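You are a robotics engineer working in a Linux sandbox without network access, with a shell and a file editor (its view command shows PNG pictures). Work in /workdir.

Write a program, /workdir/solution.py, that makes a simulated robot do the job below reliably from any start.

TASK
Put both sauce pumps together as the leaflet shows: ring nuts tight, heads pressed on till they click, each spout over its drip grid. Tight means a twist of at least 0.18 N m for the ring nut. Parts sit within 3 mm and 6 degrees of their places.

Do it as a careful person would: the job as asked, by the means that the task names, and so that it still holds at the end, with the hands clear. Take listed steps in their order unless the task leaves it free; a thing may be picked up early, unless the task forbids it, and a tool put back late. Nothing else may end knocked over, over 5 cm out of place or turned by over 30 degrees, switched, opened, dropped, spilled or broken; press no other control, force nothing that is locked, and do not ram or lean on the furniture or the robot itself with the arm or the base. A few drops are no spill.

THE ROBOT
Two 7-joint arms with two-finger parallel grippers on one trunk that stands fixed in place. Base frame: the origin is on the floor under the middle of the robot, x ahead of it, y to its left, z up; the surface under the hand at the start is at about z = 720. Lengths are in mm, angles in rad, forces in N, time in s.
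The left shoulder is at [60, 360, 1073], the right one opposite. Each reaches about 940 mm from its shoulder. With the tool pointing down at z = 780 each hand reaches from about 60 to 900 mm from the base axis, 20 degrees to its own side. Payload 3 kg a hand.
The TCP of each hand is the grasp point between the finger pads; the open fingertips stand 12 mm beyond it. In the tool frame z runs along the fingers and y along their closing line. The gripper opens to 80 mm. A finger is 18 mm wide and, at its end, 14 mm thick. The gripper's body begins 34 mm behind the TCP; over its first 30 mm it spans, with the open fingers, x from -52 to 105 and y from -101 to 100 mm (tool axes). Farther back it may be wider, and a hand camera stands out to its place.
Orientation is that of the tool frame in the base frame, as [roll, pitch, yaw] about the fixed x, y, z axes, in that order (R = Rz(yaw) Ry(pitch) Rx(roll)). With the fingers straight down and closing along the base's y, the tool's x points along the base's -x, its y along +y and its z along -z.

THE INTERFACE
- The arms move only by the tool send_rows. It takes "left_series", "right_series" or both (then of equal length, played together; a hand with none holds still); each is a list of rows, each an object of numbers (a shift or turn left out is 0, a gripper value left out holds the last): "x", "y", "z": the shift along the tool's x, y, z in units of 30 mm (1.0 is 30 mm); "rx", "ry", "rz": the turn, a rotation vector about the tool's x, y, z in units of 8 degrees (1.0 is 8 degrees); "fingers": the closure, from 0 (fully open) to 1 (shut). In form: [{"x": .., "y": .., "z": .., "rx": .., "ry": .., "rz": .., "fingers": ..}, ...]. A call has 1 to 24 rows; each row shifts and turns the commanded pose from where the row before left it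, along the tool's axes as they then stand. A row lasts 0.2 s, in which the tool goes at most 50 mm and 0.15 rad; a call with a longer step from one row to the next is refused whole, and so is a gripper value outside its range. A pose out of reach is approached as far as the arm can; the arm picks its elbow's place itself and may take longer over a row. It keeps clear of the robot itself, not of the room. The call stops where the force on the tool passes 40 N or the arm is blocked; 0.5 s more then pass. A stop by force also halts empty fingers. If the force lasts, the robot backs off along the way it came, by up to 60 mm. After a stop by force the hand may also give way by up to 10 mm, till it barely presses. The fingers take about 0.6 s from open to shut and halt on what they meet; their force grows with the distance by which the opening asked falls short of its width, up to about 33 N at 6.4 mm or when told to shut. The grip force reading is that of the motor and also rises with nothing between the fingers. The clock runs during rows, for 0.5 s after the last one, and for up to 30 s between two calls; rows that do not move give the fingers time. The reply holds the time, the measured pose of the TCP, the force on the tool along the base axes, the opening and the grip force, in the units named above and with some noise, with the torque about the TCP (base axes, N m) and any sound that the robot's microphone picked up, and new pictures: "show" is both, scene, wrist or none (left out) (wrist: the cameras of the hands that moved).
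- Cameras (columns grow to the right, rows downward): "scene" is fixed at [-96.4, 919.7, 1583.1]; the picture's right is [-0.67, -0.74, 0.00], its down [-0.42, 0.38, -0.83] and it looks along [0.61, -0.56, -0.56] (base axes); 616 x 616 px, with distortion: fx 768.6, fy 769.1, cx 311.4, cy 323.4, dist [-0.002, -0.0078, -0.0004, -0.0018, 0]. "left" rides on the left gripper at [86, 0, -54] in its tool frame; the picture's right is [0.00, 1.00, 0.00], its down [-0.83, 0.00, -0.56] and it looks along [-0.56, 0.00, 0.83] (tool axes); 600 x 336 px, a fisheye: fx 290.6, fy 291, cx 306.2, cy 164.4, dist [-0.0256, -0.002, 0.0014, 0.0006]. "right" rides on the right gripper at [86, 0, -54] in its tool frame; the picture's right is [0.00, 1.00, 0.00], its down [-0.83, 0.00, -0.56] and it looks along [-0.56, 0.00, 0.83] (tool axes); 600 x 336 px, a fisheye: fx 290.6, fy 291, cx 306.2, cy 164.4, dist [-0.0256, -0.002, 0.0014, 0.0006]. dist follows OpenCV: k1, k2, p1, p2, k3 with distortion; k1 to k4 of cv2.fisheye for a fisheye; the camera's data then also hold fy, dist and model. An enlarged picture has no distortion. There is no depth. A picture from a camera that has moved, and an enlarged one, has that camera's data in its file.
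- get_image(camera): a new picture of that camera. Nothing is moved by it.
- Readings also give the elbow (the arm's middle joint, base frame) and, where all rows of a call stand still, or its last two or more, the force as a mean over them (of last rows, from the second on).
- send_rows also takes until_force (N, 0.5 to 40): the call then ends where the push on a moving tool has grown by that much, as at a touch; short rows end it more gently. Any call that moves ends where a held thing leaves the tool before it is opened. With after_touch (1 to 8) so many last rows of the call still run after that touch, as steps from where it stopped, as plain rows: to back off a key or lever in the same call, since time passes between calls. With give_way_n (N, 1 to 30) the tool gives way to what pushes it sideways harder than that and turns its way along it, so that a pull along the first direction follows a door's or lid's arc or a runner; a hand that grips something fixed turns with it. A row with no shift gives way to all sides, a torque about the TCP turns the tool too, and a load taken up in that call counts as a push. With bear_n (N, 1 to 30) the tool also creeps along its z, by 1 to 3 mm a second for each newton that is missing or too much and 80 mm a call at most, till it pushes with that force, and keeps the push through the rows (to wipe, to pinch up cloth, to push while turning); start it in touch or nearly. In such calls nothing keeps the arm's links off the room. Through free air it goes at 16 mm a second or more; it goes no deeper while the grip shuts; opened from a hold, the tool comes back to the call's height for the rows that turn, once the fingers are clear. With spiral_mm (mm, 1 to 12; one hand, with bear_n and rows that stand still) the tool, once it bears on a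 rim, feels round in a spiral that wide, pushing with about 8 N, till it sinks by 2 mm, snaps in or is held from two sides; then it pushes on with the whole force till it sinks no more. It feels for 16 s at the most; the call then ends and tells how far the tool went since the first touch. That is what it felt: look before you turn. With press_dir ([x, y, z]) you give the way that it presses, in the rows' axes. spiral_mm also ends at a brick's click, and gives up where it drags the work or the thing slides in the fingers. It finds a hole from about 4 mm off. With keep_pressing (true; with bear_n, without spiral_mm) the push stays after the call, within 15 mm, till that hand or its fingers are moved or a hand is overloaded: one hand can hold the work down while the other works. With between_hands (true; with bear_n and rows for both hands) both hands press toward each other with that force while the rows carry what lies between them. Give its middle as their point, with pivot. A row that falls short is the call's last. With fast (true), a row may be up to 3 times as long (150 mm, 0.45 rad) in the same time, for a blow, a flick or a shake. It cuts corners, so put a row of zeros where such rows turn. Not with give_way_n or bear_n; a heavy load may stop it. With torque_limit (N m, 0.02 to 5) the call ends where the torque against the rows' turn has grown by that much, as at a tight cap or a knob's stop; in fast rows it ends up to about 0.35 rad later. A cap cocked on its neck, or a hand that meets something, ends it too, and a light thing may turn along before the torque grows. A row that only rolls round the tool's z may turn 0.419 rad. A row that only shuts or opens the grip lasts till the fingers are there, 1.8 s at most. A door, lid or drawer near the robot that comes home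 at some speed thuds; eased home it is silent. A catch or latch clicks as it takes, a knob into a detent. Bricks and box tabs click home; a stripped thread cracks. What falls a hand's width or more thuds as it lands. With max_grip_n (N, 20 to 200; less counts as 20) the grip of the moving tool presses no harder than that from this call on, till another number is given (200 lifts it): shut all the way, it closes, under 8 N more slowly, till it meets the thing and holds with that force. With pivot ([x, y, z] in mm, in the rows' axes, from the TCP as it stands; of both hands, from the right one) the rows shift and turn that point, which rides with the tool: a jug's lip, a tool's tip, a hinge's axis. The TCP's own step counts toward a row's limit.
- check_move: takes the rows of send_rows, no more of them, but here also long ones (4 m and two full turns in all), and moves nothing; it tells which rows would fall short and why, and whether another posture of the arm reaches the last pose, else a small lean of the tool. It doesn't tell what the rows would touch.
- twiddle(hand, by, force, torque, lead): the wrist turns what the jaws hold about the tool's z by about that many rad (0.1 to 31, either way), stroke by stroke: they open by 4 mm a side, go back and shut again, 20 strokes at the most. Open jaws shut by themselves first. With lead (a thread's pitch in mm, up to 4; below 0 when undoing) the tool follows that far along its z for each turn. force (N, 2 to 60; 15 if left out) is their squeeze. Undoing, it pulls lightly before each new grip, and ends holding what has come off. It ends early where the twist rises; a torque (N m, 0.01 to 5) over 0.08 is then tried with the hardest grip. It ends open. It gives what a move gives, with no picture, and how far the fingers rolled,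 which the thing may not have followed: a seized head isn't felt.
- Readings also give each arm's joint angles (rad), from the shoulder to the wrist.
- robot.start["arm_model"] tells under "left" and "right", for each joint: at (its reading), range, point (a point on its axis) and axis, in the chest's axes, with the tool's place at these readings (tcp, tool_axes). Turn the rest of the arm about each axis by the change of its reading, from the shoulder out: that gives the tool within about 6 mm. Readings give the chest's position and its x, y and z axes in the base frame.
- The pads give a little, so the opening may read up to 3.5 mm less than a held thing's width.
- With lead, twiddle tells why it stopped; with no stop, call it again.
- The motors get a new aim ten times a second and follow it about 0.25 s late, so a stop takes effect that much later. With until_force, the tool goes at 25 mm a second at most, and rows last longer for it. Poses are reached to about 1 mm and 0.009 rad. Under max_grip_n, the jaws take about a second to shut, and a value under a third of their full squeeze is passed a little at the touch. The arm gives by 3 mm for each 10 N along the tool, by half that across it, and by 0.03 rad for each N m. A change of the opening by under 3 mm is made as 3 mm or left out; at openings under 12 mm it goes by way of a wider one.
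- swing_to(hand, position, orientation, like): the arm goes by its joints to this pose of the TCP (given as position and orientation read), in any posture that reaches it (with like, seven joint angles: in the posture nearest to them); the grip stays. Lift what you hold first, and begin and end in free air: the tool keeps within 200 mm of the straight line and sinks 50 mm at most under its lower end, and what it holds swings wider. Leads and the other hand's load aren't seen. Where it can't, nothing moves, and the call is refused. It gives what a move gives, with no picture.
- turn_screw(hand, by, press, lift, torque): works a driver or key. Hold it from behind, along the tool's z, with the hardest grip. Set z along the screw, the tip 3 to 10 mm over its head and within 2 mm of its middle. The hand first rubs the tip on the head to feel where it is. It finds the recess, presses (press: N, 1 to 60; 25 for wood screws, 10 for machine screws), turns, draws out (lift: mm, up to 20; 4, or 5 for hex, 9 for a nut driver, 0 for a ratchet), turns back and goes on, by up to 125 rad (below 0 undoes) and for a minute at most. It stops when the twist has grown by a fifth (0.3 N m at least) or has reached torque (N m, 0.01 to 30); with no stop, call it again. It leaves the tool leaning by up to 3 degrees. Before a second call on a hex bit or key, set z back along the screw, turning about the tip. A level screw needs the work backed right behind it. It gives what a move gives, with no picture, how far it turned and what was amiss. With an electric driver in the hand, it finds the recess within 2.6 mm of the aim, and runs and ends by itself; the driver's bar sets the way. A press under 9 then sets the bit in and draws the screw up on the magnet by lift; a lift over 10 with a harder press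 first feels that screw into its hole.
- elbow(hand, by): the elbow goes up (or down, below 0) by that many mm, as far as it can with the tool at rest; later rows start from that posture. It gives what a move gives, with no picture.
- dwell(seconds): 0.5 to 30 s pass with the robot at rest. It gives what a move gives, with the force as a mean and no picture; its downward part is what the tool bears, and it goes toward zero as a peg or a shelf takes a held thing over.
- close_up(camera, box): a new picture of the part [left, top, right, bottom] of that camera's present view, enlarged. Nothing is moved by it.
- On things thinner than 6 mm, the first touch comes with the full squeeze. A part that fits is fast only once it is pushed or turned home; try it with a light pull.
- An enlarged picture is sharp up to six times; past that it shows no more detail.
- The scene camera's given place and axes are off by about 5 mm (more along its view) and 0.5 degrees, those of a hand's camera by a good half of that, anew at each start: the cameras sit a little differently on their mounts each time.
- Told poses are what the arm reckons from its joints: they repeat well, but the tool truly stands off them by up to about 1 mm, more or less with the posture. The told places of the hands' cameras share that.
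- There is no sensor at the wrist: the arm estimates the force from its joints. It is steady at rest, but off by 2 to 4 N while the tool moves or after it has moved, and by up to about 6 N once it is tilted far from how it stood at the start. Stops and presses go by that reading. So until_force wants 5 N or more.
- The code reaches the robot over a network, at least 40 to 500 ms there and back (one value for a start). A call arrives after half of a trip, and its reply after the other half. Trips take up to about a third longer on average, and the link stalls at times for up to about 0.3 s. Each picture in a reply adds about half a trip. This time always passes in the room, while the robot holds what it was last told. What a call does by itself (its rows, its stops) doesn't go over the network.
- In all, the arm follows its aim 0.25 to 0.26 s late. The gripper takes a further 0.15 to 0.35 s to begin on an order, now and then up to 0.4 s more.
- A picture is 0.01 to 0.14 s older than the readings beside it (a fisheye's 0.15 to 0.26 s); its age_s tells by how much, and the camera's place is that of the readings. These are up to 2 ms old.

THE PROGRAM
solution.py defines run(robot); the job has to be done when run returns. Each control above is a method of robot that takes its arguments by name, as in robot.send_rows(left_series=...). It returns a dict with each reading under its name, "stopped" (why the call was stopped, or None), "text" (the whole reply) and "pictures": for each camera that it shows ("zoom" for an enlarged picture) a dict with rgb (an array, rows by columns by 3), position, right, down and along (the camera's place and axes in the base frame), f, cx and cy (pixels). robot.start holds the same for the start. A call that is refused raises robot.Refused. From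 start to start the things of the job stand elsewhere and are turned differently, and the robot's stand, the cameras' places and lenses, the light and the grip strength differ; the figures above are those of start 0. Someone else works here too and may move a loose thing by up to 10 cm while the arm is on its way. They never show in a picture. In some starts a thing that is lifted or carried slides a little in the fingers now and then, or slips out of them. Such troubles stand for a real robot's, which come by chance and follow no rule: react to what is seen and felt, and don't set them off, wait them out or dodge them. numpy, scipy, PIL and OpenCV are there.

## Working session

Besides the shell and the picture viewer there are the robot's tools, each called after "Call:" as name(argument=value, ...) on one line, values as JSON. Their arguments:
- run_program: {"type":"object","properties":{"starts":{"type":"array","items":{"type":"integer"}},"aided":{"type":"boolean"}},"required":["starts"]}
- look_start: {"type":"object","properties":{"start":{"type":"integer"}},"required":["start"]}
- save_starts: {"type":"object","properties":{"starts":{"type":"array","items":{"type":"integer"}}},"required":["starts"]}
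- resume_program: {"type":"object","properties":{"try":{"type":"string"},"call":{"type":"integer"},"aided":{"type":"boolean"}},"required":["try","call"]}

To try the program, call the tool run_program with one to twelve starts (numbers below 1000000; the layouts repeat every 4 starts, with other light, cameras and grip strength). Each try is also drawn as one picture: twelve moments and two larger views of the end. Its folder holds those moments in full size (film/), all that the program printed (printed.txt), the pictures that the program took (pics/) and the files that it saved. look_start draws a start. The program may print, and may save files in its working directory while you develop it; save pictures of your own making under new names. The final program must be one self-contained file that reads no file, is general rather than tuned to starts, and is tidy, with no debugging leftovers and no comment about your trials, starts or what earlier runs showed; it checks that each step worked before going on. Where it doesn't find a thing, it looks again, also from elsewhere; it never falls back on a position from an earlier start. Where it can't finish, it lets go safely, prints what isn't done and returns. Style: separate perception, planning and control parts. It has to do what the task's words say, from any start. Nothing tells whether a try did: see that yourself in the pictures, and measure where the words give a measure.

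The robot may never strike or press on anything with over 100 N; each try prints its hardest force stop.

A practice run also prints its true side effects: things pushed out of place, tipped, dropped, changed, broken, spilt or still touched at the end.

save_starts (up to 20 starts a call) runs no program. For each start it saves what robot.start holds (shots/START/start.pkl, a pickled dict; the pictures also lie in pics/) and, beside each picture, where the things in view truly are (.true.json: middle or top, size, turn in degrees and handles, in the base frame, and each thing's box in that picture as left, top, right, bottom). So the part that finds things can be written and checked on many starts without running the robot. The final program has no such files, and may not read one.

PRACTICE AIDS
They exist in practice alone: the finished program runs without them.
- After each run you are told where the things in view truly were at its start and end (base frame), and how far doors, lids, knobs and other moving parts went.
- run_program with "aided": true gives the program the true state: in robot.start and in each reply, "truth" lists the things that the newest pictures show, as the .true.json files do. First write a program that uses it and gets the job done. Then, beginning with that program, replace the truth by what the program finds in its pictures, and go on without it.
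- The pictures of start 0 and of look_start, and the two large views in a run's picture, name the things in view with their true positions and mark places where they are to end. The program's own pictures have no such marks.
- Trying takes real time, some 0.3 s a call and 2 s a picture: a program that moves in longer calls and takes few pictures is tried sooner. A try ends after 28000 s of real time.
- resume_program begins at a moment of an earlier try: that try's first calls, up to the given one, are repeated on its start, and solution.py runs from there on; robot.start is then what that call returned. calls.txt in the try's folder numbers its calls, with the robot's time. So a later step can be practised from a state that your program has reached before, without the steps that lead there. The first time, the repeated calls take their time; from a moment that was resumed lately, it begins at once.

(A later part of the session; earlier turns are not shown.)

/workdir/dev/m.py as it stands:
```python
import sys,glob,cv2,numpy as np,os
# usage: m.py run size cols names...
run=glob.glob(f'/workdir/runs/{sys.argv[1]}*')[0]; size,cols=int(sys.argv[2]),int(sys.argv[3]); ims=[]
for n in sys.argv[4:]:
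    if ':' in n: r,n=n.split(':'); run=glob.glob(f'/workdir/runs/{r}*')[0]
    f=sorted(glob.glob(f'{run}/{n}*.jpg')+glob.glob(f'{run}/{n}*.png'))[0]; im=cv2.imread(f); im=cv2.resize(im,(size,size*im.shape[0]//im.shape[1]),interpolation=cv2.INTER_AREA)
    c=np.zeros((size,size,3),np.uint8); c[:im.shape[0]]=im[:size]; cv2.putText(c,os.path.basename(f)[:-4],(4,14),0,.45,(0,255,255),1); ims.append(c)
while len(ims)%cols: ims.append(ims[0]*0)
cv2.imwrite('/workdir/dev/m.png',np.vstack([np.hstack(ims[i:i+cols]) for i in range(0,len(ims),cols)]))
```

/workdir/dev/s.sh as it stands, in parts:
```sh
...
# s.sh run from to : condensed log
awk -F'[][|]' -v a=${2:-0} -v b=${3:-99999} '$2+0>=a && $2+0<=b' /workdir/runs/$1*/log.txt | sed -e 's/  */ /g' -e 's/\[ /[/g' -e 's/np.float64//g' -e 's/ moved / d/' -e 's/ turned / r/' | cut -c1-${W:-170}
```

```bash
cd /workdir; N=$(grep -n "checkpoint 16" runs/025_start36/log.txt | cut -d: -f1); tail -n +$N runs/025_start36/log.txt | sed -e 's/  */ /g' -e 's/np.float64//' -e "s/'press_dir': \[[^]]*\]//" | cut -c1-200 | sed -n '1,2p;22,62p'
```

```text
==> runs/025_start36/log.txt <==
[1034|1586] ==== checkpoint 16 call 1034 real 2073 cpu 124
[1052|1613] send_ l 1 [791.9 243.3 983. ] F [ 1.9 -1.7 0.2] M [0.2 0.05 0.13] w 37.4 stops so far: 2, the hardest at 40 N 
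[1053|1613] * in hand red head 0.55 at [791.3 243.5 965.6] moved [-0.4 0.1 0.2] turned [ 0.1 0.2 -0.2] lean 0.2 o1053_9
[1053|1613] * guide red plunger 0.67 at [793.4 244.1 815.7] moved [0.1 0.7 0. ] turned [-0. 0. -0.] lean 0.0 o1053_0
[1054|1614] send_ l 1 [793.1 244. 951. ] F [ 2.3 -0.5 -3.2] M [0.19 0.19 0.08] w 37.4 stops so far: 2, the hardest at 40 N 
[1055|1616] send_ l 1 [793.2 244. 949.5] F [ 0.6 -2.1 -0.8] M [0.32 0.05 0.22] w 37.4 stops so far: 2, the hardest at 40 N 
[1056|1616] send_ l 1 [793.2 244. 949.5] F [ 0.6 -2.1 -0.9] M [0.33 0.06 0.22] w 37.4 stops so far: 2, the hardest at 40 N 
[1057|1616] * in hand red head 0.51 at [792.6 244.2 931.9] moved [-0.1 0. -0.2] turned [ 0. 0.3 -0.1] lean 0.0 o1057_1
[1057|1616] * guide red plunger 0.67 at [793.6 244.1 815.9] moved [ 0.2 -0. 0.2] turned [0. 0. 0.] lean 0.0 o1057_2
[1058|1618] send_ l 1 [794. 243.5 920.8] F [ 0.1 -1. -0.1] M [ 0.25 -0.08 0.16] w 37.4 stops so far: 2, the hardest at 40 N 
[1059|1619] send_ l 1 [793.9 243.6 919.5] F [ 0.9 -0.9 -2. ] M [0.16 0.03 0.25] w 37.4 stops so far: 2, the hardest at 40 N 
[1060|1620] send_ l 1 [793.9 243.5 919.4] F [ 0.9 -0.9 -2. ] M [0.18 0.02 0.25] w 37.4 stops so far: 2, the hardest at 40 N 
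[1061|1620] * in hand red head 0.53 at [792.7 243.6 905. ] moved [-0.6 -0. 3.1] turned [-0.1 0.3 -0.1] lean 0.4 o1061_3
[1061|1620] * guide red plunger 0.35 at [793.8 243.9 815.8] moved [ 0.2 -0.2 0.1] turned [0. 0. 0.] lean 0.0 o1061_4
[1062|1622] send_ l 1 [795.5 244. 911.2] F [-1.7 -0.7 0.1] M [ 0.14 -0.31 0.23] w 37.4 stops so far: 2, the hardest at 40 N 
[1063|1623] send_ l 1 [794.3 243.6 911. ] F [-1.4 -0.6 -0.3] M [ 0.1 -0.24 0.18] w 37.4 stops so far: 2, the hardest at 40 N 
[1064|1626] send_ l 14 {'until_force': 7.0} [794.3 243.4 902.4] F [-0.5 -0.1 1.2] M [ 0.12 -0.11 0.21] w 37.4 STOP:stopped in row 13 (left hand): the force on the tool changed by as much as was asked;
[1064|1626] * lowered head True short -0.2 [-0.5 -0.1 1.2]
[1065|1628] send_ l 1 {'max_grip_n': 200, 'fingers': 1.0} [794.4 243.4 902.4] F [-0.4 0. 1.3] M [ 0.13 -0.12 0.21] w 37.1 stops so far: 2, the hardest at 40 N 
[1066|1629] send_ l 5 {'bear_n': 12, } [794.8 243.7 902.2] F [-3.5 -0.7 11.8] M [ 0.17 -0.05 0.2 ] w 37.1 stops so far: 2, the hardest at 40 N 
[1067|1631] send_ l 5 {'bear_n': 18, } [795.3 243.3 902.1] F [-2.9 -1.2 16.7] M [0.28 0.03 0.2 ] w 37.1 stops so far: 2, the hardest at 40 N 
[1068|1633] send_ l 5 {'bear_n': 24, } [795.8 243.2 901.8] F [-5.1 -1.3 23.5] M [0.39 0.12 0.21] w 37.1 stops so far: 2, the hardest at 40 N 
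[1069|1635] send_ l 5 {'bear_n': 30, } [796.1 243.2 901.9] F [-7.4 -0.7 29.7] M [0.39 0.17 0.21] w 37.1 stops so far: 2, the hardest at 40 N 
[1070|1636] send_ l 5 {'bear_n': 30, } [796.4 243. 901.8] F [-6. -1.1 29.4] M [0.41 0.19 0.21] w 37.1 stops so far: 2, the hardest at 40 N 
[1071|1640] send_ l 20 [797.3 243.1 901.8] F [-3. -0.1 1.7] M [-0.03 -0.27 0.14] w 37.1 STOP:stopped in row 16 (left hand): the force on the tool passed its limit at 41 N (the readings are from after 
[1071|1640] * clicked False -3.905971627506574
[1072|1642] send_ l 3 {'bear_n': 3, } [797.3 243.2 901.8] F [-3.1 0.2 2.6] M [ 0.03 -0.26 0.16] w 37.1 stops so far: 3, the hardest at 41 N 
[1072|1642] * SETBACK the head does not click
[1073|1644] send_ l 1 {'fingers': (0.4)} [797.1 243.2 901.8] F [-1.1 -0.2 -1.9] M [ 0.04 -0.26 0.15] w 48.4 stops so far: 3, the hardest at 41 N 
[1074|1645] send_ l 1 [797.3 242.3 927. ] F [ 2.6 -1.8 -2.2] M [0.29 0.08 0.21] w 48.4 stops so far: 3, the hardest at 41 N 
[1075|1646] send_ l 1 [793.7 243.7 953. ] F [-0.2 0.1 -0.5] M [ 0.07 -0.11 0.29] w 48.4 stops so far: 3, the hardest at 41 N 
[1076|1647] send_ l 1 [793.7 243.1 940.3] F [ 0.3 0. -1. ] M [ 0.15 -0.08 0.12] w 48.4 stops so far: 3, the hardest at 41 N 
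[1077|1648] send_ l 1 [793.5 243.2 940.1] F [ 0.7 -0.3 -0.8] M [ 0.21 -0.03 0.09] w 48.4 stops so far: 3, the hardest at 41 N 
[1078|1649] send_ l 1 [793.4 244.1 940.3] F [ 0.4 -0.6 0.4] M [ 0.21 -0.08 0.2 ] w 48.4 stops so far: 3, the hardest at 41 N 
[1079|1652] send_ l 13 {'until_force': 7.0} [792.4 244.2 903.9] F [-0.7 -1.8 0.5] M [ 0.3 -0.09 0.32] w 48.4 stops so far: 3, the hardest at 41 N 
[1080|1654] send_ l 1 {'max_grip_n': 200, 'fingers': 1.0} [792.8 243.5 904.1] F [ 0.3 -0.4 0.2] M [0.1 0.03 0.19] w 37.1 stops so far: 3, the hardest at 41 N 
[1081|1656] send_ l 5 {'bear_n': 12, } [794.4 243.8 903.5] F [-0.2 -1.1 11.7] M [ 0.18 -0.17 0.2 ] w 37.1 stops so far: 3, the hardest at 41 N 
[1082|1658] send_ l 5 {'bear_n': 18, } [795. 243.4 903.3] F [-1.4 0. 17.6] M [ 0.14 -0.29 0.2 ] w 37.1 stops so far: 3, the hardest at 41 N 
[1083|1659] send_ l 5 {'bear_n': 24, } [795.2 243.3 903.3] F [-3.3 1.4 24.2] M [0.1 0.01 0.2 ] w 37.1 stops so far: 3, the hardest at 41 N 
[1084|1661] send_ l 5 {'bear_n': 30, } [795.1 243.3 903.2] F [-3. 1. 29.6] M [ 0.1 -0.04 0.19] w 37.1 stops so far: 3, the hardest at 41 N 
[1085|1663] send_ l 5 {'bear_n': 30, } [795.1 243.3 903.2] F [-3.2 1. 29.5] M [ 0.09 -0.07 0.18] w 37.1 stops so far: 3, the hardest at 41 N 
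[1086|1666] send_ l 20 [796.3 243.6 903.7] F [-1.3 1.1 3.6] M [-0.08 -0.19 0.01] w 37.1 STOP:stopped in row 12 (left hand): the force on the tool passed its limit at 41 N (the readings are from after tail: cannot open '1360' for reading: No such file or directory
```

```bash
cd /workdir; f=runs/025_start36/log.txt; c() { sed -e 's/  */ /g' -e 's/np.float64//' -e "s/'press_dir': \[[^]]*\]//" -e 's/stops so far.*//' -e 's/ turned \[[^]]*\]//' | cut -c1-170; }; awk '/checkpoint 16/{p=1} p' $f | c | sed -n '2,21p' | grep "\* \|route"; echo; awk '/checkpoint 17/{p=1} p' $f | c | grep -E "\* |route|bear_n|until" ; grep -h "heard" $f | c | tail -3;  grep -h "passed its limit" $f | c | head -2; grep -h "clicked\|lowered head" runs/02[135]_*/log.txt | c | tr '\n' ' ' | cut -c1-1800
```

```text
[1034|1586] route red head left cost 0.8 tilt 5 yaw -40->-7 to [793. 243. 888.]
[1039|1592] * confirm red head 0.82 at [590.8 -83.2 722.7] moved [-2.6 2.9 0. ] lean 0.0 o1039_7
[1044|1598] * confirm red head 0.61 at [593.9 -85.4 722.7] moved [ 3.2 -2.2 0. ] lean 0.0 o1044_8
[1049|1605] * carry 23 [ 30. 30. 30. 30. 61. 116. 191. 241.]

[1207|1867] send_ l 5 {'bear_n': 24, } [799.4 126.6 899.9] F [-2.3 4.1 22.9] M [-0.01 -0.05 0.23] w 36.7 heard: snap | 
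[65|97] send_ l 1 {'bear_n': 8, , 'spiral_mm': 3} [695.8 238.2 751.8] F [ 1.6 -1.7 1.6] M [0.15 0.01 0.06] w 49.5 STOP:stopped in row 1 (left hand): the force on the tool
[100|138] send_ l 3 {'until_force': 7.0} [703. 123.2 751.8] F [ 0.2 -0.9 -1. ] M [ 0.1 -0.05 0.03] w 49.1 STOP:stopped in row 3 (left hand): the force on the tool passed 
[978|1266] * lowered head True short 1.5 [0.3 0.1 2.9] [982|1272] * clicked True -7.673605595766844 [1020|1313] * lowered head True short 1.5 [-0.3 -0.2 3.3] [1024|1319] * clicked True -7.2915675188824025 [887|1183] * lowered head True short 1.5 [-0.6 0.8 0.6] [890|1188] * clicked True -6.826973177437708 [930|1234] * lowered head True short 0.6 [ 0.6 -1.2 -2. ] [932|1237] * clicked True -7.143333279423473 [947|1602] * lowered head True short 1.5 [0.6 0. 2.1] [950|1608] * clicked True -7.499784746613159 [990|1668] * lowered head True short 0.5 [ 1.6 -0.8 -0.2] [993|1674] * clicked True -6.92385793291453 [811|1341] * lowered head True short 1.6 [ 0.8 -0.3 1.2] [815|1349] * clicked True -7.868582301388074 [852|1403] * lowered head False short -0.2 [1.8 1.2 6.9] [855|1409] * clicked True -6.1034392066858345 [853|1131] * lowered head True short 0.9 [-0.7 0. 1.4] [856|1136] * clicked True -7.572522319095583 [880|1163] * clicked True -2.3725223190956513 [918|1206] * lowered head True short 0.4 [ 1.4 0.2 -0.8] [921|1210] * clicked True -6.655944455073723 [886|1168] * lowered head False short -1.1 [ 3.2 -0.9 7.6] [889|1172] * clicked True -5.602082099136624 [927|1216] * lowered head True short 2.9 [ 0.9 -0.6 1.5] [931|1222] * clicked True -9.339462365900317 [1031|1929] * lowered head True short 4.8 [-0.8 1.4 0.5] [1033|1935] * lowered head False short -1.8 [0. 0.2 3.8] [1035|1939] * clicked True -4.811331281909133 [1068|1993] * lowered head True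 short 0.9 [-1.2 -0.3 -1.1] [1071|1999] * clicked True -7.571355451320414 [974|1416] * lowered head False short -0.9 [ 1.4 -1.7 4.3] [977|1421] * clicked True -5.771972892433496 [1011|1466] * lowered head True short 1.9 [-0.9 -0.4 -1.9] [1015|1472] * clicked True -8.088312894575665 [1064|1626] * lowered head True short -0.2 [-0.5 -0.1 1.2
```

```bash
cd /workdir; ls runs/025_start36 | grep -E "^o(10[4-6]|1[12])" | grep jpg | tr '\n' ' '; python3 dev/m.py 025_start36 500 3 o1053_9 o1057_1 o1061_3 o1061_4 p1061 p1216
```

```text
o1044_8.jpg o1053_0.jpg o1053_9.jpg o1057_1.jpg o1057_2.jpg o1061_3.jpg o1061_4.jpg o1178_5.jpg o1182_6.jpg o1190_7.jpg o1190_8.jpg o1194_0.jpg o1194_9.jpg o1199_1.jpg o1199_2.jpg o1214_3.jpg o1214_4.jpg Traceback (most recent call last):
  File "/workdir/dev/m.py", line 6, in <module>
    f=sorted(glob.glob(f'{run}/{n}*.jpg')+glob.glob(f'{run}/{n}*.png'))[0]; im=cv2.imread(f); im=cv2.resize(im,(size,size*im.shape[0]//im.shape[1]),interpolation=cv2.INTER_AREA)
      ~~~~~~~~~~~~~~~~~~~~~~~~~~~~~~~~~~~~~~~~~~~~~~~~~~~~~~~~~~~~~~~~~^^^
IndexError: list index out of range
```

```bash
cd /workdir; python3 dev/m.py 025_start36 500 3 o1039_7 o1044_8 o1057_1 o1061_3 o1061_4 o1214_3; f=runs/025_start36/log.txt; sed -n '/\[1199|/,/\[1216|/p' $f | sed -e 's/  */ /g' -e 's/np.float64//' -e "s/'press_dir': \[[^]]*\]//" -e 's/stops so far.*//' -e 's/ turned \[[^]]*\]//' | cut -c1-150
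```

```text
[1199|1854] * in hand yellow head 0.62 at [800.4 128.4 901.4] moved [ 0.2 -0. -0.1] lean 0.3 o1199_1
[1199|1854] * guide yellow plunger 0.40 at [799.9 128.1 815.7] moved [0.1 0. 0. ] lean 0.0 o1199_2
[1200|1855] send_ l 1 [798.4 127.5 914.8] F [ 0. 0.3 -1.3] M [ 0.13 -0.14 0.32] w 37.1 
[1201|1856] send_ l 1 [797.3 126.8 914.5] F [ 1.3 -0.4 -0.4] M [0.21 0.03 0.3 ] w 37.1 
[1202|1857] send_ l 1 [797.1 126.9 915.5] F [ 0.8 -0.8 -0.8] M [ 0.3 -0.03 0.29] w 37.1 
[1203|1860] send_ l 14 {'until_force': 7.0} [798.1 127. 907.6] F [1.9 0.2 0.6] M [0.08 0. 0.24] w 37.1 STOP:stopped in row 12 (left hand): the force o
[1203|1860] * lowered head True short 0.7 [1.9 0.2 0.6]
[1204|1862] send_ l 1 {'max_grip_n': 200, 'fingers': 1.0} [797.4 127. 907.8] F [1.7 0.5 1.7] M [ 0.09 -0.01 0.23] w 36.7 
[1205|1864] send_ l 5 {'bear_n': 12, } [798.3 126.8 905.6] F [ 1.5 -1. 10. ] M [ 0.23 -0.09 0.32] w 36.7 
[1206|1866] send_ l 5 {'bear_n': 18, } [799.3 126.8 903.7] F [-1.2 1.5 16.6] M [ 0.09 -0.12 0.31] w 36.7 
[1207|1867] send_ l 5 {'bear_n': 24, } [799.4 126.6 899.9] F [-2.3 4.1 22.9] M [-0.01 -0.05 0.23] w 36.7 heard: snap | 
[1207|1867] * clicked True -7.320716889925166
[1208|1869] send_ l 3 {'bear_n': 3, } [798.2 126.8 899.9] F [2.4 0.6 2.9] M [ 0.02 -0.18 0.25] w 36.7 
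[1209|1870] send_ l 1 {'fingers': (0.4)} [797.3 127.1 897.4] F [ 1.2 -0.6 -0.1] M [ 0.08 -0.12 0.16] w 48.0 
[1210|1871] send_ l 2 [796.7 127.2 942.2] F [-2.2 0. -2.3] M [ 0.11 -0.27 0.22] w 48.0 
[1211|1873] send_ l 3 [713.1 108.6 975.6] F [ 0.3 -0.1 -1.6] M [ 0.19 -0.04 0.25] w 48.0 
[1212|1874] send_ l 1 [713.6 108.8 975.3] F [ 1.1 0.6 -2. ] M [0.06 0.03 0.22] w 48.0 
[1213|1875] send_ l 1 [713.6 108.8 975.4] F [ 1.1 0.7 -1.9] M [0.07 0.04 0.21] w 48.0 
[1214|1875] * datum ring nut 0.71 at [800.2 128.1 828.6] moved [ 2.8 0.5 -0.6] lean 0.0 o1214_3
[1214|1875] * review yellow head 0.79 at [800.1 128.5 881.1] moved [-0. 0.4 1.5] lean 0.9 o1214_4
[1214|1875] * offset [0. 0.8 1.5] across 1.6 along -0.8 yaw 0.8 lean 0.9
[1214|1875] ==== checkpoint 17 call 1214 real 3209 cpu 130
[1215|1876] send_ l 1 [713.4 108.7 984.1] F [-0.3 -0.8 -1.4] M [ 0.08 -0.13 0.25] w 48.0 
[1216|1879] swing l 0 [ 429.4 450.5 1059.5] F [ 0.1 -1. -0.1] M [ 0.18 -0.14 0.26] w 48.0 
```

View /workdir/dev/m.png

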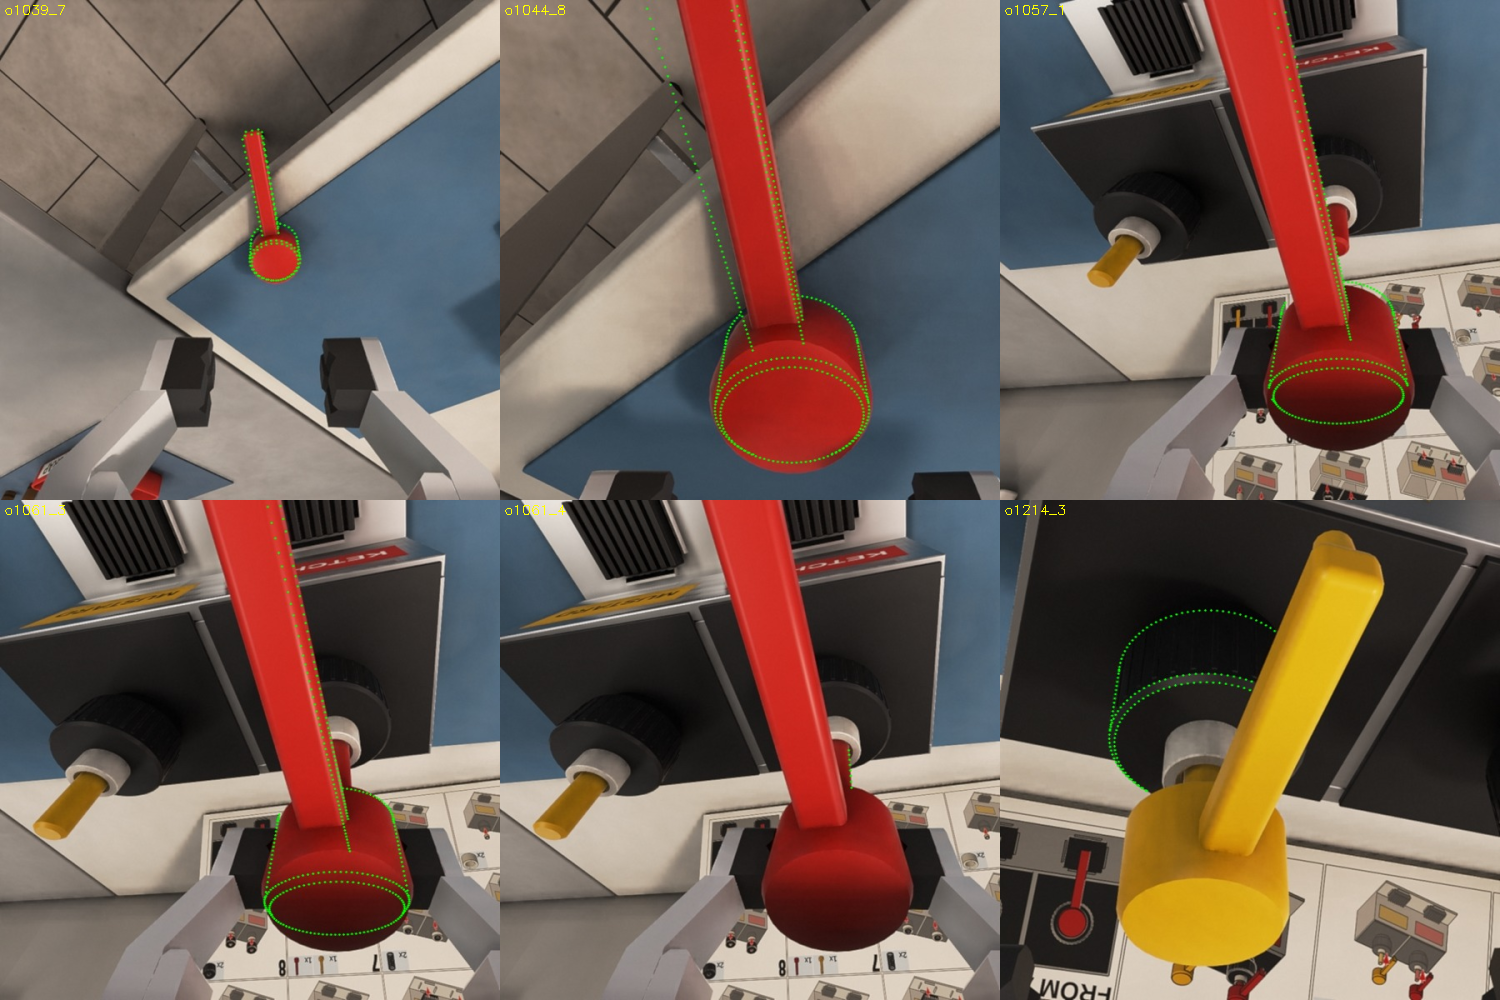

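```bash
cd /workdir; wc -l src/*; cat src/a_geometry.py src/b_models.py
```

```text
   267 src/a_geometry.py
   168 src/b_models.py
   234 src/c_vision.py
   419 src/d_scene.py
   465 src/e_planning.py
   178 src/f_control.py
   181 src/g_bench.py
   288 src/h_job.py
  2200 total
import functools
import itertools
import math
from collections import namedtuple
from dataclasses import dataclass

import cv2
import numpy as np
from scipy import ndimage
from scipy.spatial.transform import Rotation

# ======================================================================================
# GEOMETRY
# ======================================================================================

UP = np.array([0.0, 0.0, 1.0])


def unit(vector):
    return vector / (np.sqrt(np.einsum("...i,...i", vector, vector))[..., None] + 1e-12)


def rotation(vector):
    """The matrix of a rotation vector (rad)."""
    return Rotation.from_rotvec(vector).as_matrix()


def rotation_vector(matrix):
    return Rotation.from_matrix(matrix).as_rotvec()


def about(axis, degrees):
    """The matrix of a turn about the x, y or z axis."""
    return rotation(np.eye(3)["xyz".index(axis)] * math.radians(degrees))


def wrap(degrees, period=360.0):
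    return (degrees + period / 2) % period - period / 2


def swing(source, target):
    """The smallest rotation that takes one direction to another."""
    axis = np.cross(source, target)
    return rotation(unit(axis) * math.atan2(np.linalg.norm(axis), np.dot(source, target)))


class Pose:
    """A rigid placement: position p and rotation matrix R."""

    def __init__(self, p=(0, 0, 0), R=None):
        self.p = np.array(p, float)
        self.R = np.eye(3) if R is None else np.array(R, float)

    def __matmul__(self, other):
        return Pose(self.p + self.R @ other.p, self.R @ other.R)

    def inverse(self):
        return Pose(-self.R.T @ self.p, self.R.T)

    def apply(self, points):
        return np.asarray(points, float) @ self.R.T + self.p

    def local(self, points):
        return (np.asarray(points, float) - self.p) @ self.R

    def shifted(self, shift):
        return Pose(self.p + shift, self.R)

    def raised(self, height):
        return self.shifted(UP * height)

    def at_height(self, height):
        return self.raised(height - self.p[2])

    def turned(self, matrix, pivot):
        return Pose(pivot + matrix @ (self.p - pivot), matrix @ self.R)

    def towards(self, other, share):
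        turn = rotation_vector(self.R.T @ other.R)
        return Pose(self.p + share * (other.p - self.p), self.R @ rotation(share * turn))

    def distance(self, other):
        return float(np.linalg.norm(self.p - other.p))

    def angle(self, other):
        return math.degrees(np.linalg.norm(rotation_vector(self.R.T @ other.R)))

    @property
    def axis(self):
        return self.R[:, 2]

    @property
    def yaw(self):
        return math.degrees(math.atan2(self.R[1, 0], self.R[0, 0]))

    @property
    def lean(self):
        return math.degrees(math.acos(np.clip(self.R[2, 2], -1, 1)))


class Box:
    """A solid block, given by its spans along x, y and z."""

    def __init__(self, x, y, z):
        self.low, self.high = np.sort(np.array([x, y, z], float), axis=1).T

    def distance(self, points):
        beyond = np.maximum(self.low - points, points - self.high)
        return np.linalg.norm(np.maximum(beyond, 0), axis=-1) + np.minimum(beyond.max(-1), 0)

    def blocks(self, points, rays):
        """Whether the rays from the points pass through the solid."""
        rays = np.where(np.abs(rays) < 1e-9, 1e-9, rays)
        a, b = (self.low + 0.1 - points) / rays, (self.high - 0.1 - points) / rays
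        return np.maximum(a, b).min(-1) > np.maximum(np.minimum(a, b).max(-1), 0) + 0.1

    def skin(self, spacing):
        ticks = [np.linspace(a, b, int((b - a) / spacing) + 2) for a, b in zip(self.low, self.high)]
        grid = np.stack(np.meshgrid(*ticks), -1).reshape(-1, 3)
        return grid[self.distance(grid) > -1e-6]


class Tube:
    """A solid or bored cylinder along z."""

    def __init__(self, radius, z, bore=0.0):
        self.radius, self.z, self.bore = radius, z, bore

    def distance(self, points):
        side = np.hypot(points[..., 0], points[..., 1]) - self.radius
        end = np.maximum(self.z[0] - points[..., 2], points[..., 2] - self.z[1])
        return np.hypot(np.maximum(side, 0), np.maximum(end, 0)) + np.minimum(np.maximum(side, end), 0)

    def blocks(self, points, rays):
        climb = np.where(np.abs(rays[:, 2]) < 1e-9, 1e-9, rays[:, 2])
        a, b = (self.z[0] + 0.1 - points[:, 2]) / climb, (self.z[1] - 0.1 - points[:, 2]) / climb
        first, last = np.maximum(np.minimum(a, b), 0), np.maximum(a, b)
        offset, flat = points[:, :2], rays[:, :2]
        speed = (flat ** 2).sum(1) + 1e-12
        nearest = -(offset * flat).sum(1) / speed
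        miss = (offset ** 2).sum(1) - nearest ** 2 * speed

        def within(radius):
            half = np.sqrt(np.maximum(radius ** 2 - miss, 0) / speed)
            return np.maximum(np.minimum(last, nearest + half) - np.maximum(first, nearest - half), 0)

        return within(self.radius - 0.1) - within(self.bore + 0.1 if self.bore else 0) > 0.1

    def skin(self, spacing):
        heights = np.linspace(*self.z, int((self.z[1] - self.z[0]) / spacing) + 2)
        hoops = [(self.radius, z) for z in heights]
        hoops += [(r, z) for z in self.z for r in np.arange(self.bore, self.radius - 1, spacing)]
        points = []
        for radius, z in hoops:
            count = int(2 * math.pi * radius / spacing) + (6 if radius else 1)
            angles = np.arange(count) * 2 * math.pi / count
            points.append(np.c_[radius * np.cos(angles), radius * np.sin(angles), np.full(count, z)])
        return np.vstack(points)


def along_line(start, end, spacing, weight):
    """Rows of a point, a tangent and a weight."""
    length = math.dist(start, end)
    count = max(int(length / spacing), 1)
    rows = np.empty((count, 7))
    rows[:, :3] = start + (np.arange(count)[:, None] + 0.5) / count * (end - start)
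    rows[:, 3:6], rows[:, 6] = (end - start) / length, weight
    return rows


def along_ring(centre, radius, u, v, spacing, weight):
    count = max(int(2 * math.pi * radius / spacing), 12)
    angles = np.arange(count)[:, None] * 2 * math.pi / count
    cos, sin = np.cos(angles), np.sin(angles)
    return np.hstack([centre + radius * (cos * u + sin * v), cos * v - sin * u, np.full((count, 1), weight)])


def along_helix(radius, z, turns, spacing, weight):
    length = 2 * math.pi * radius * (turns[1] - turns[0])
    count = int(length / spacing)
    angles, heights = 2 * math.pi * np.linspace(*turns, count), np.linspace(*z, count)
    cos, sin, same = np.cos(angles), np.sin(angles), np.ones(count)
    return np.c_[radius * cos, radius * sin, heights, -sin, cos, same * (z[1] - z[0]) / length, same * weight]


class Shape:
    """A rigid body: the solids that it fills and the edges that a camera sees of it."""

    def __init__(self, solids):
        self.solids = solids
        self.rings, self.walls, self.lines, self.spheres, self.wires = [], [], [], [], []
        self._skins, self._fixed_edges = {}, {}
        corners = self.skin(10.0)
        self.middle, self.height = (corners.min(0) + corners.max(0)) / 2, float(corners[:, 2].max())
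        self.extent = float(np.linalg.norm(corners - self.middle, axis=1).max())

    def ring(self, radius, z, weight=1.0):
        self.rings.append((z * UP, radius, weight))
        return self

    def wall(self, radius, z, weight=1.0):
        self.walls.append((radius, z, weight))
        return self

    def line(self, start, end, weight=1.0):
        self.lines.append((np.array(start, float), np.array(end, float), weight))
        return self

    def loop(self, corners, weight=1.0):
        for start, end in zip(corners, corners[1:] + corners[:1]):
            self.line(start, end, weight)
        return self

    def rectangle(self, x, y, z, weight=1.0):
        return self.loop([(x[0], y[0], z), (x[1], y[0], z), (x[1], y[1], z), (x[0], y[1], z)], weight)

    def sphere(self, radius, z):
        self.spheres.append((z * UP, radius))
        return self

    def wire(self, radius, z, turns, weight=1.0, thickness=1.9):
        """A wire wound about the z axis, from one height and count of turns to another."""
        self.wires.append((radius, z, turns, thickness, weight))
        return self

    def distance(self, points):
        return np.min([solid.distance(points) for solid in self.solids], axis=0)

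    def blocks(self, points, eye):
        """Which of the points the body hides from the eye."""
        rays, offset = unit(eye - points), self.middle - eye
        if offset @ offset - ((rays @ offset) ** 2).max() > self.extent ** 2:
            return np.zeros(len(points), bool)
        return np.any([solid.blocks(points, rays) for solid in self.solids], axis=0)

    def skin(self, spacing=5.0):
        """Points on the body's outer surface."""
        if spacing not in self._skins:
            points = np.vstack([solid.skin(spacing) for solid in self.solids])
            self._skins[spacing] = points[self.distance(points) > -0.3]
        return self._skins[spacing]

    def edges(self, eye, spacing):
        """Points, tangents and weights of the edges, with the outlines as they fall for this eye."""
        spacing = 1.25 ** round(math.log(spacing, 1.25))
        if spacing not in self._fixed_edges:
            pieces = [along_ring(centre, radius, *np.eye(3)[:2], spacing, weight) for centre, radius, weight in self.rings]
            pieces += [along_line(start, end, spacing, weight) for start, end, weight in self.lines]
            self._fixed_edges[spacing] = [np.vstack(pieces)] if pieces else []
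        pieces = list(self._fixed_edges[spacing])
        for radius, z, weight in self.walls:
            spread = math.acos(min(radius / (math.hypot(*eye[:2]) + 1e-9), 1))
            for angle in math.atan2(eye[1], eye[0]) + np.array([-spread, spread]):
                foot = radius * np.array([math.cos(angle), math.sin(angle), 0])
                pieces.append(along_line(foot + z[0] * UP, foot + z[1] * UP, spacing, weight))
        for centre, radius in self.spheres:
            sight, share = unit(eye - centre), radius / np.linalg.norm(eye - centre)
            u = unit(np.cross(sight, [0.1, 1.0, 0.2]))
            pieces.append(along_ring(centre + sight * radius * share, radius * math.sqrt(1 - share ** 2),
                                     u, np.cross(sight, u), spacing, 1.0))
        for radius, z, turns, thickness, weight in self.wires:
            core = along_helix(radius, z, turns, spacing, weight)
            across = np.zeros_like(core)
            across[:, :3] = unit(np.cross(core[:, 3:6], eye - core[:, :3])) * thickness / 2
            pieces += [core + across, core - across]
        edges = np.vstack(pieces)
        return edges[:, :3], edges[:, 3:6], edges[:, 6]


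# ======================================================================================
# MODELS: the station, the parts and the hand. Each part's frame is under its middle.
# ======================================================================================

WELL_X, WELL_Y, STATION_TOP = 29.0, 58.0, 92.0
SEAT_X, APRON_TOP = -58.0, 8.0
LABEL_X, LABEL_Z = -29.2, 60.3


def station_shape():
    front, back, apron, half, wall = -29, 87, -87, 116, 9
    walls = [((front, front + wall), (-half, half)), ((back - wall, back), (-half, half)),
             ((front, back), (-wall, wall)), ((front, back), (half - wall, half)), ((front, back), (wall - half, -half))]
    shape = Shape([Box(x, y, (0, STATION_TOP)) for x, y in walls] + [Box((apron, back), (-half, half), (0, APRON_TOP))])
    shape.rectangle((front, back), (-half, half), STATION_TOP)
    shape.line((apron, -half, APRON_TOP), (apron, half, APRON_TOP), 0.5)
    for side in (-1, 1):
        shape.solids.append(Box((SEAT_X - 24, SEAT_X + 24), side * WELL_Y + np.array([-29, 29]), (APRON_TOP, 14)))
        shape.rectangle((front + wall, back - wall), (side * wall, side * (half - wall)), STATION_TOP)
        shape.line((apron, side * half, APRON_TOP), (front, side * half, APRON_TOP), 0.5)
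        shape.line((front, side * half, APRON_TOP), (front, side * half, STATION_TOP))
        shape.loop([(LABEL_X, side * WELL_Y + y, LABEL_Z + z) for y, z in ((-45, -20), (45, -20), (45, 20), (-45, 20))])
    return shape


def grid_shape():
    shape = Shape([Box((-20, 20), (-25, 25), (0, 15))]).rectangle((-20, 20), (-25, 25), 0.3)
    for x, y in itertools.product((-20, 20), (-25, 25)):
        shape.line((x, y, 0), (x, y, 15), 0.5).line((0, y, 15), (x, y, 15), 1.5)
    for y, side in itertools.product(np.linspace(-23.05, 23.05, 8), (-1, 1)):
        shape.line((20 * side, y - 1.95, 15), (20 * side, y + 1.95, 15))
        shape.line((-20, y + 1.95 * side, 15), (20, y + 1.95 * side, 15), 0.3)
    return shape


def lid_shape():
    shape = Shape([Box((-55, 55), (-55, 55), (7, 10)), Box((-48, 48), (-48, 48), (0, 7)),
                   Tube(20.6, (10, 29.5), 16.5), Tube(20.6, (29.5, 31), 18)])
    shape.rectangle((-55, 55), (-55, 55), 10).rectangle((-55, 55), (-55, 55), 7, 0.5)
    return shape.ring(20.6, 31, 0.5).ring(18, 31, 0.5).ring(16.5, 29.5).ring(20.6, 10, 0.5).wall(20.6, (10, 19), 0.5)


def barrel_shape():
    shape = Shape([Tube(14.7, (0, 1.3)), Tube(16, (1.3, 80), 12.85), Tube(19.5, (80, 90.5), 12.85),
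                   Tube(18.5, (90.5, 92), 14.35)])
    shape.ring(16, 1.3).wall(16, (1.3, 80)).ring(19.5, 80).wall(19.5, (80, 91))
    return shape.ring(19.5, 91).ring(18.5, 92, 0.5).ring(14.35, 92, 0.5).ring(12.85, 90.5)


def ball_shape():
    return Shape([Tube(5.6, (2.4, 13.6))]).sphere(7.9, 8)


def spring_shape():
    shape = Shape([Tube(11.7, (0, 47), 10.2), Tube(10.1, (47, 50), 10)]).wall(11.75, (3, 46))
    for z in range(8, 44, 5):
        shape.ring(11.75, z, 0.15)
    return shape.wire(11, (48.7, 48.7), (0, 1)).ring(11.8, 0.7)


def coil_shape(phase):
    """The spring's wire, for one of the ways in which the spring may be turned."""
    shape = Shape([Tube(9, (0, 46))]).wire(11, (1, 1), (0, 1), 3).wire(11, (49, 49), (0, 1), 3)
    return shape.wire(11, (1, 49), (phase, phase + 9))


def plunger_shape():
    shape = Shape([Tube(12.5, (0, 11.5)), Tube(6, (11.5, 76.5)), Tube(4.5, (76.5, 78))])
    shape.ring(12.5, 0.4).ring(12.5, 11.5).wall(12.5, (0.4, 11.5)).ring(6, 11.5, 0.5).wall(6, (11.5, 76.5))
    return shape.ring(6, 76.5).ring(4.5, 78, 0.5)


def nut_shape():
    shape = Shape([Tube(26, (0, 24.5), 6.45), Tube(24.5, (24.5, 26), 7.55)]).ring(26, 0).wall(26, (0, 24.5))
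    return shape.ring(26, 24.5).ring(24.5, 26, 0.5).ring(7.55, 26).ring(6.45, 24.9)


def collar_shape():
    shape = Shape([Tube(11, (0, 10.8), 6.35), Tube(10.8, (10.8, 12), 7.55)]).ring(11, 0.3).wall(11, (0.3, 11.7))
    return shape.ring(11, 11.8).ring(7.55, 12, 0.5).ring(6.35, 10.8)


def head_shape():
    shape = Shape([Tube(19, (0, 24.5)), Tube(17.5, (24.5, 26)), Box((0, 94), (-6, 6), (10, 20))])
    shape.ring(19, 0).wall(19, (0, 24.5)).ring(19, 24.5, 0.5).ring(17.5, 26, 0.5)
    return shape.rectangle((0, 94), (-6, 6), 19.5).rectangle((0, 94), (-6, 6), 10.5)


def cross_of(x, y, z):
    return (x, 0, z), (-x, 0, z), (0, y, z), (0, -y, z)


@dataclass(eq=False)
class Kind:
    name: str
    shape: Shape
    tint: str           # its colour
    core: tuple         # points of it that show that colour from all sides
    period: int = 0     # the turn (degrees) after which it looks the same; 0 if it is round
    stand: float = 0    # how high above the mat it waits
    lying: float = 0    # its lean (degrees) when it has toppled, if it can; at a right angle, either end may be its top
    sure: float = 0.48  # the match of its edges above which it counts as seen
    floor: float = 0    # how far down on it the fingertips reach
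    ledge: float = 9    # how far from a fingertip's middle that depth is measured
    widths: tuple = ()  # what the fingers span along its y and, if it has flat sides, along its x
    stroke: int = 0     # the turn (degrees) by which a hand screws it down at a time
    looks: tuple = ()   # finer shapes, of which one shows it as it is seen from close by

    def stances(self):
        """Its poses over a point of the ground: as it waits, and as it may end up after a fall."""
        turn = about("y", self.lying)
        fallen = Pose([-(turn @ self.shape.middle)[0], 0, -(self.shape.skin() @ turn[2]).min()], turn)
        return [Pose(self.stand * UP)] + [Pose()] * bool(self.stand) + [fallen] * bool(self.lying)


SAUCE_TINTS = ("red", "yellow")
STATION = Kind("station", station_shape(), "sauce", period=360,
               core=tuple((LABEL_X, y, LABEL_Z + z) for y in (-92, 92, -24, 24) for z in (13, -13)))
GRID = Kind("drip grid", grid_shape(), "dark", cross_of(13, 17, 8), period=180, floor=4.5, widths=(50, 40))
LID = Kind("lid", lid_shape(), "dark", tuple(itertools.product((-44, 44, 0), (-44, 44), [9])), period=90,
           floor=12, widths=(41.2,))
BARREL = Kind("barrel", barrel_shape(), "not mat", (*cross_of(14, 14, 84), *cross_of(11, 11, 12)), lying=87.5,
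              floor=81.5, widths=(39,))
BALL = Kind("ball", ball_shape(), "blue", ((0, 0, 8),), stand=7, floor=4.5, ledge=2, widths=(16,))
SPRING = Kind("spring", spring_shape(), "busy", ((0, 0, 25), (0, 0, 10), (0, 0, 40)), lying=90, sure=0.35,
              floor=32, widths=(24,), looks=tuple(coil_shape(phase / 8) for phase in range(8)))
NUT = Kind("ring nut", nut_shape(), "dark", cross_of(18, 18, 13), sure=0.55, floor=15, ledge=0, widths=(52,), stroke=80)
COLLAR = Kind("portion collar", collar_shape(), "light", cross_of(9, 9, 11), lying=90, sure=0.55, floor=2.5, widths=(22,))
PLUNGERS = {tint: Kind(tint + " plunger", plunger_shape(), tint, ((0, 0, 6), (0, 0, 40), (0, 0, 70)), lying=95.7,
                       floor=54, widths=(12,)) for tint in SAUCE_TINTS}
HEADS = {tint: Kind(tint + " head", head_shape(), tint, ((80, 0, 15), (45, 0, 15), *cross_of(13, 13, 13)), period=360,
                    floor=5, widths=(38,)) for tint in SAUCE_TINTS}
INVENTORY = [(LID, 2), (BARREL, 2), (NUT, 2), (GRID, 2)] + [(kind, 1) for kind in (*HEADS.values(), *PLUNGERS.values())]
INVENTORY += [(BALL, 2), (COLLAR, 2), (SPRING, 2)]
TALLEST_PART = 92.0
BALL_CUP = Shape([Tube(15, (-7, -4)), Tube(8.5, (-4, 1.5))])
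TOP_COIL = Shape([Tube(10.1, (47, 50), 10)]).wire(11, (48.7, 48.7), (0, 1))

FINGERTIP, FINGER_HALF_WIDTH, FULL_OPENING = 12.0, 9.0, 80.0
LENS = np.array([86.0, 0.0, -54.0])


@functools.lru_cache(maxsize=None)
def finger_shape(opening):
    """Both fingers in the tool's frame."""
    inner, across = opening / 2, (-FINGER_HALF_WIDTH, FINGER_HALF_WIDTH)
    return Shape([box for side in (-1, 1) for box in (
        Box(across, (side * inner, side * (inner + 15)), (-9, FINGERTIP)),
        Box((-10.5, 10.5), (side * (inner + 3), side * (inner + 27)), (-34, -9)))])


def pad_shape(opening):
    """The edges of the finger pads that their own camera sees best."""
    shape = Shape([Box((-1, 1), (-1, 1), (20, 22))])
    for side in (-1, 1):
        inner, outer, back, rim = side * (opening / 2 + np.array([2.5, 7.0, 5.9, 9.2]))
        shape.line((9, rim, -6), (9, rim, 6)).line((8, back, -9), (-6, back, -9))
        shape.line((9, inner, 8), (9, outer, 8)).line((-9, inner, -6.6), (-9, outer, -6.6))
    return shape


PALM = Shape([Box((-18, 18), (-102, 102), (-50, -34)), Box((-25, 25), (-102, 102), (-75, -50)),
              Box((-32, 32), (-102, 102), (-105, -75)),
              Box((-52, -30), (-16, 16), (-85, -45)), Box((28, 80), (-12, 12), (-100, -70)),
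              Box((74, 112), (-14, 14), (-84, -58)), Box((82, 101), (-14, 14), (-58, -47)), Tube(48, (-200, -105))])
```

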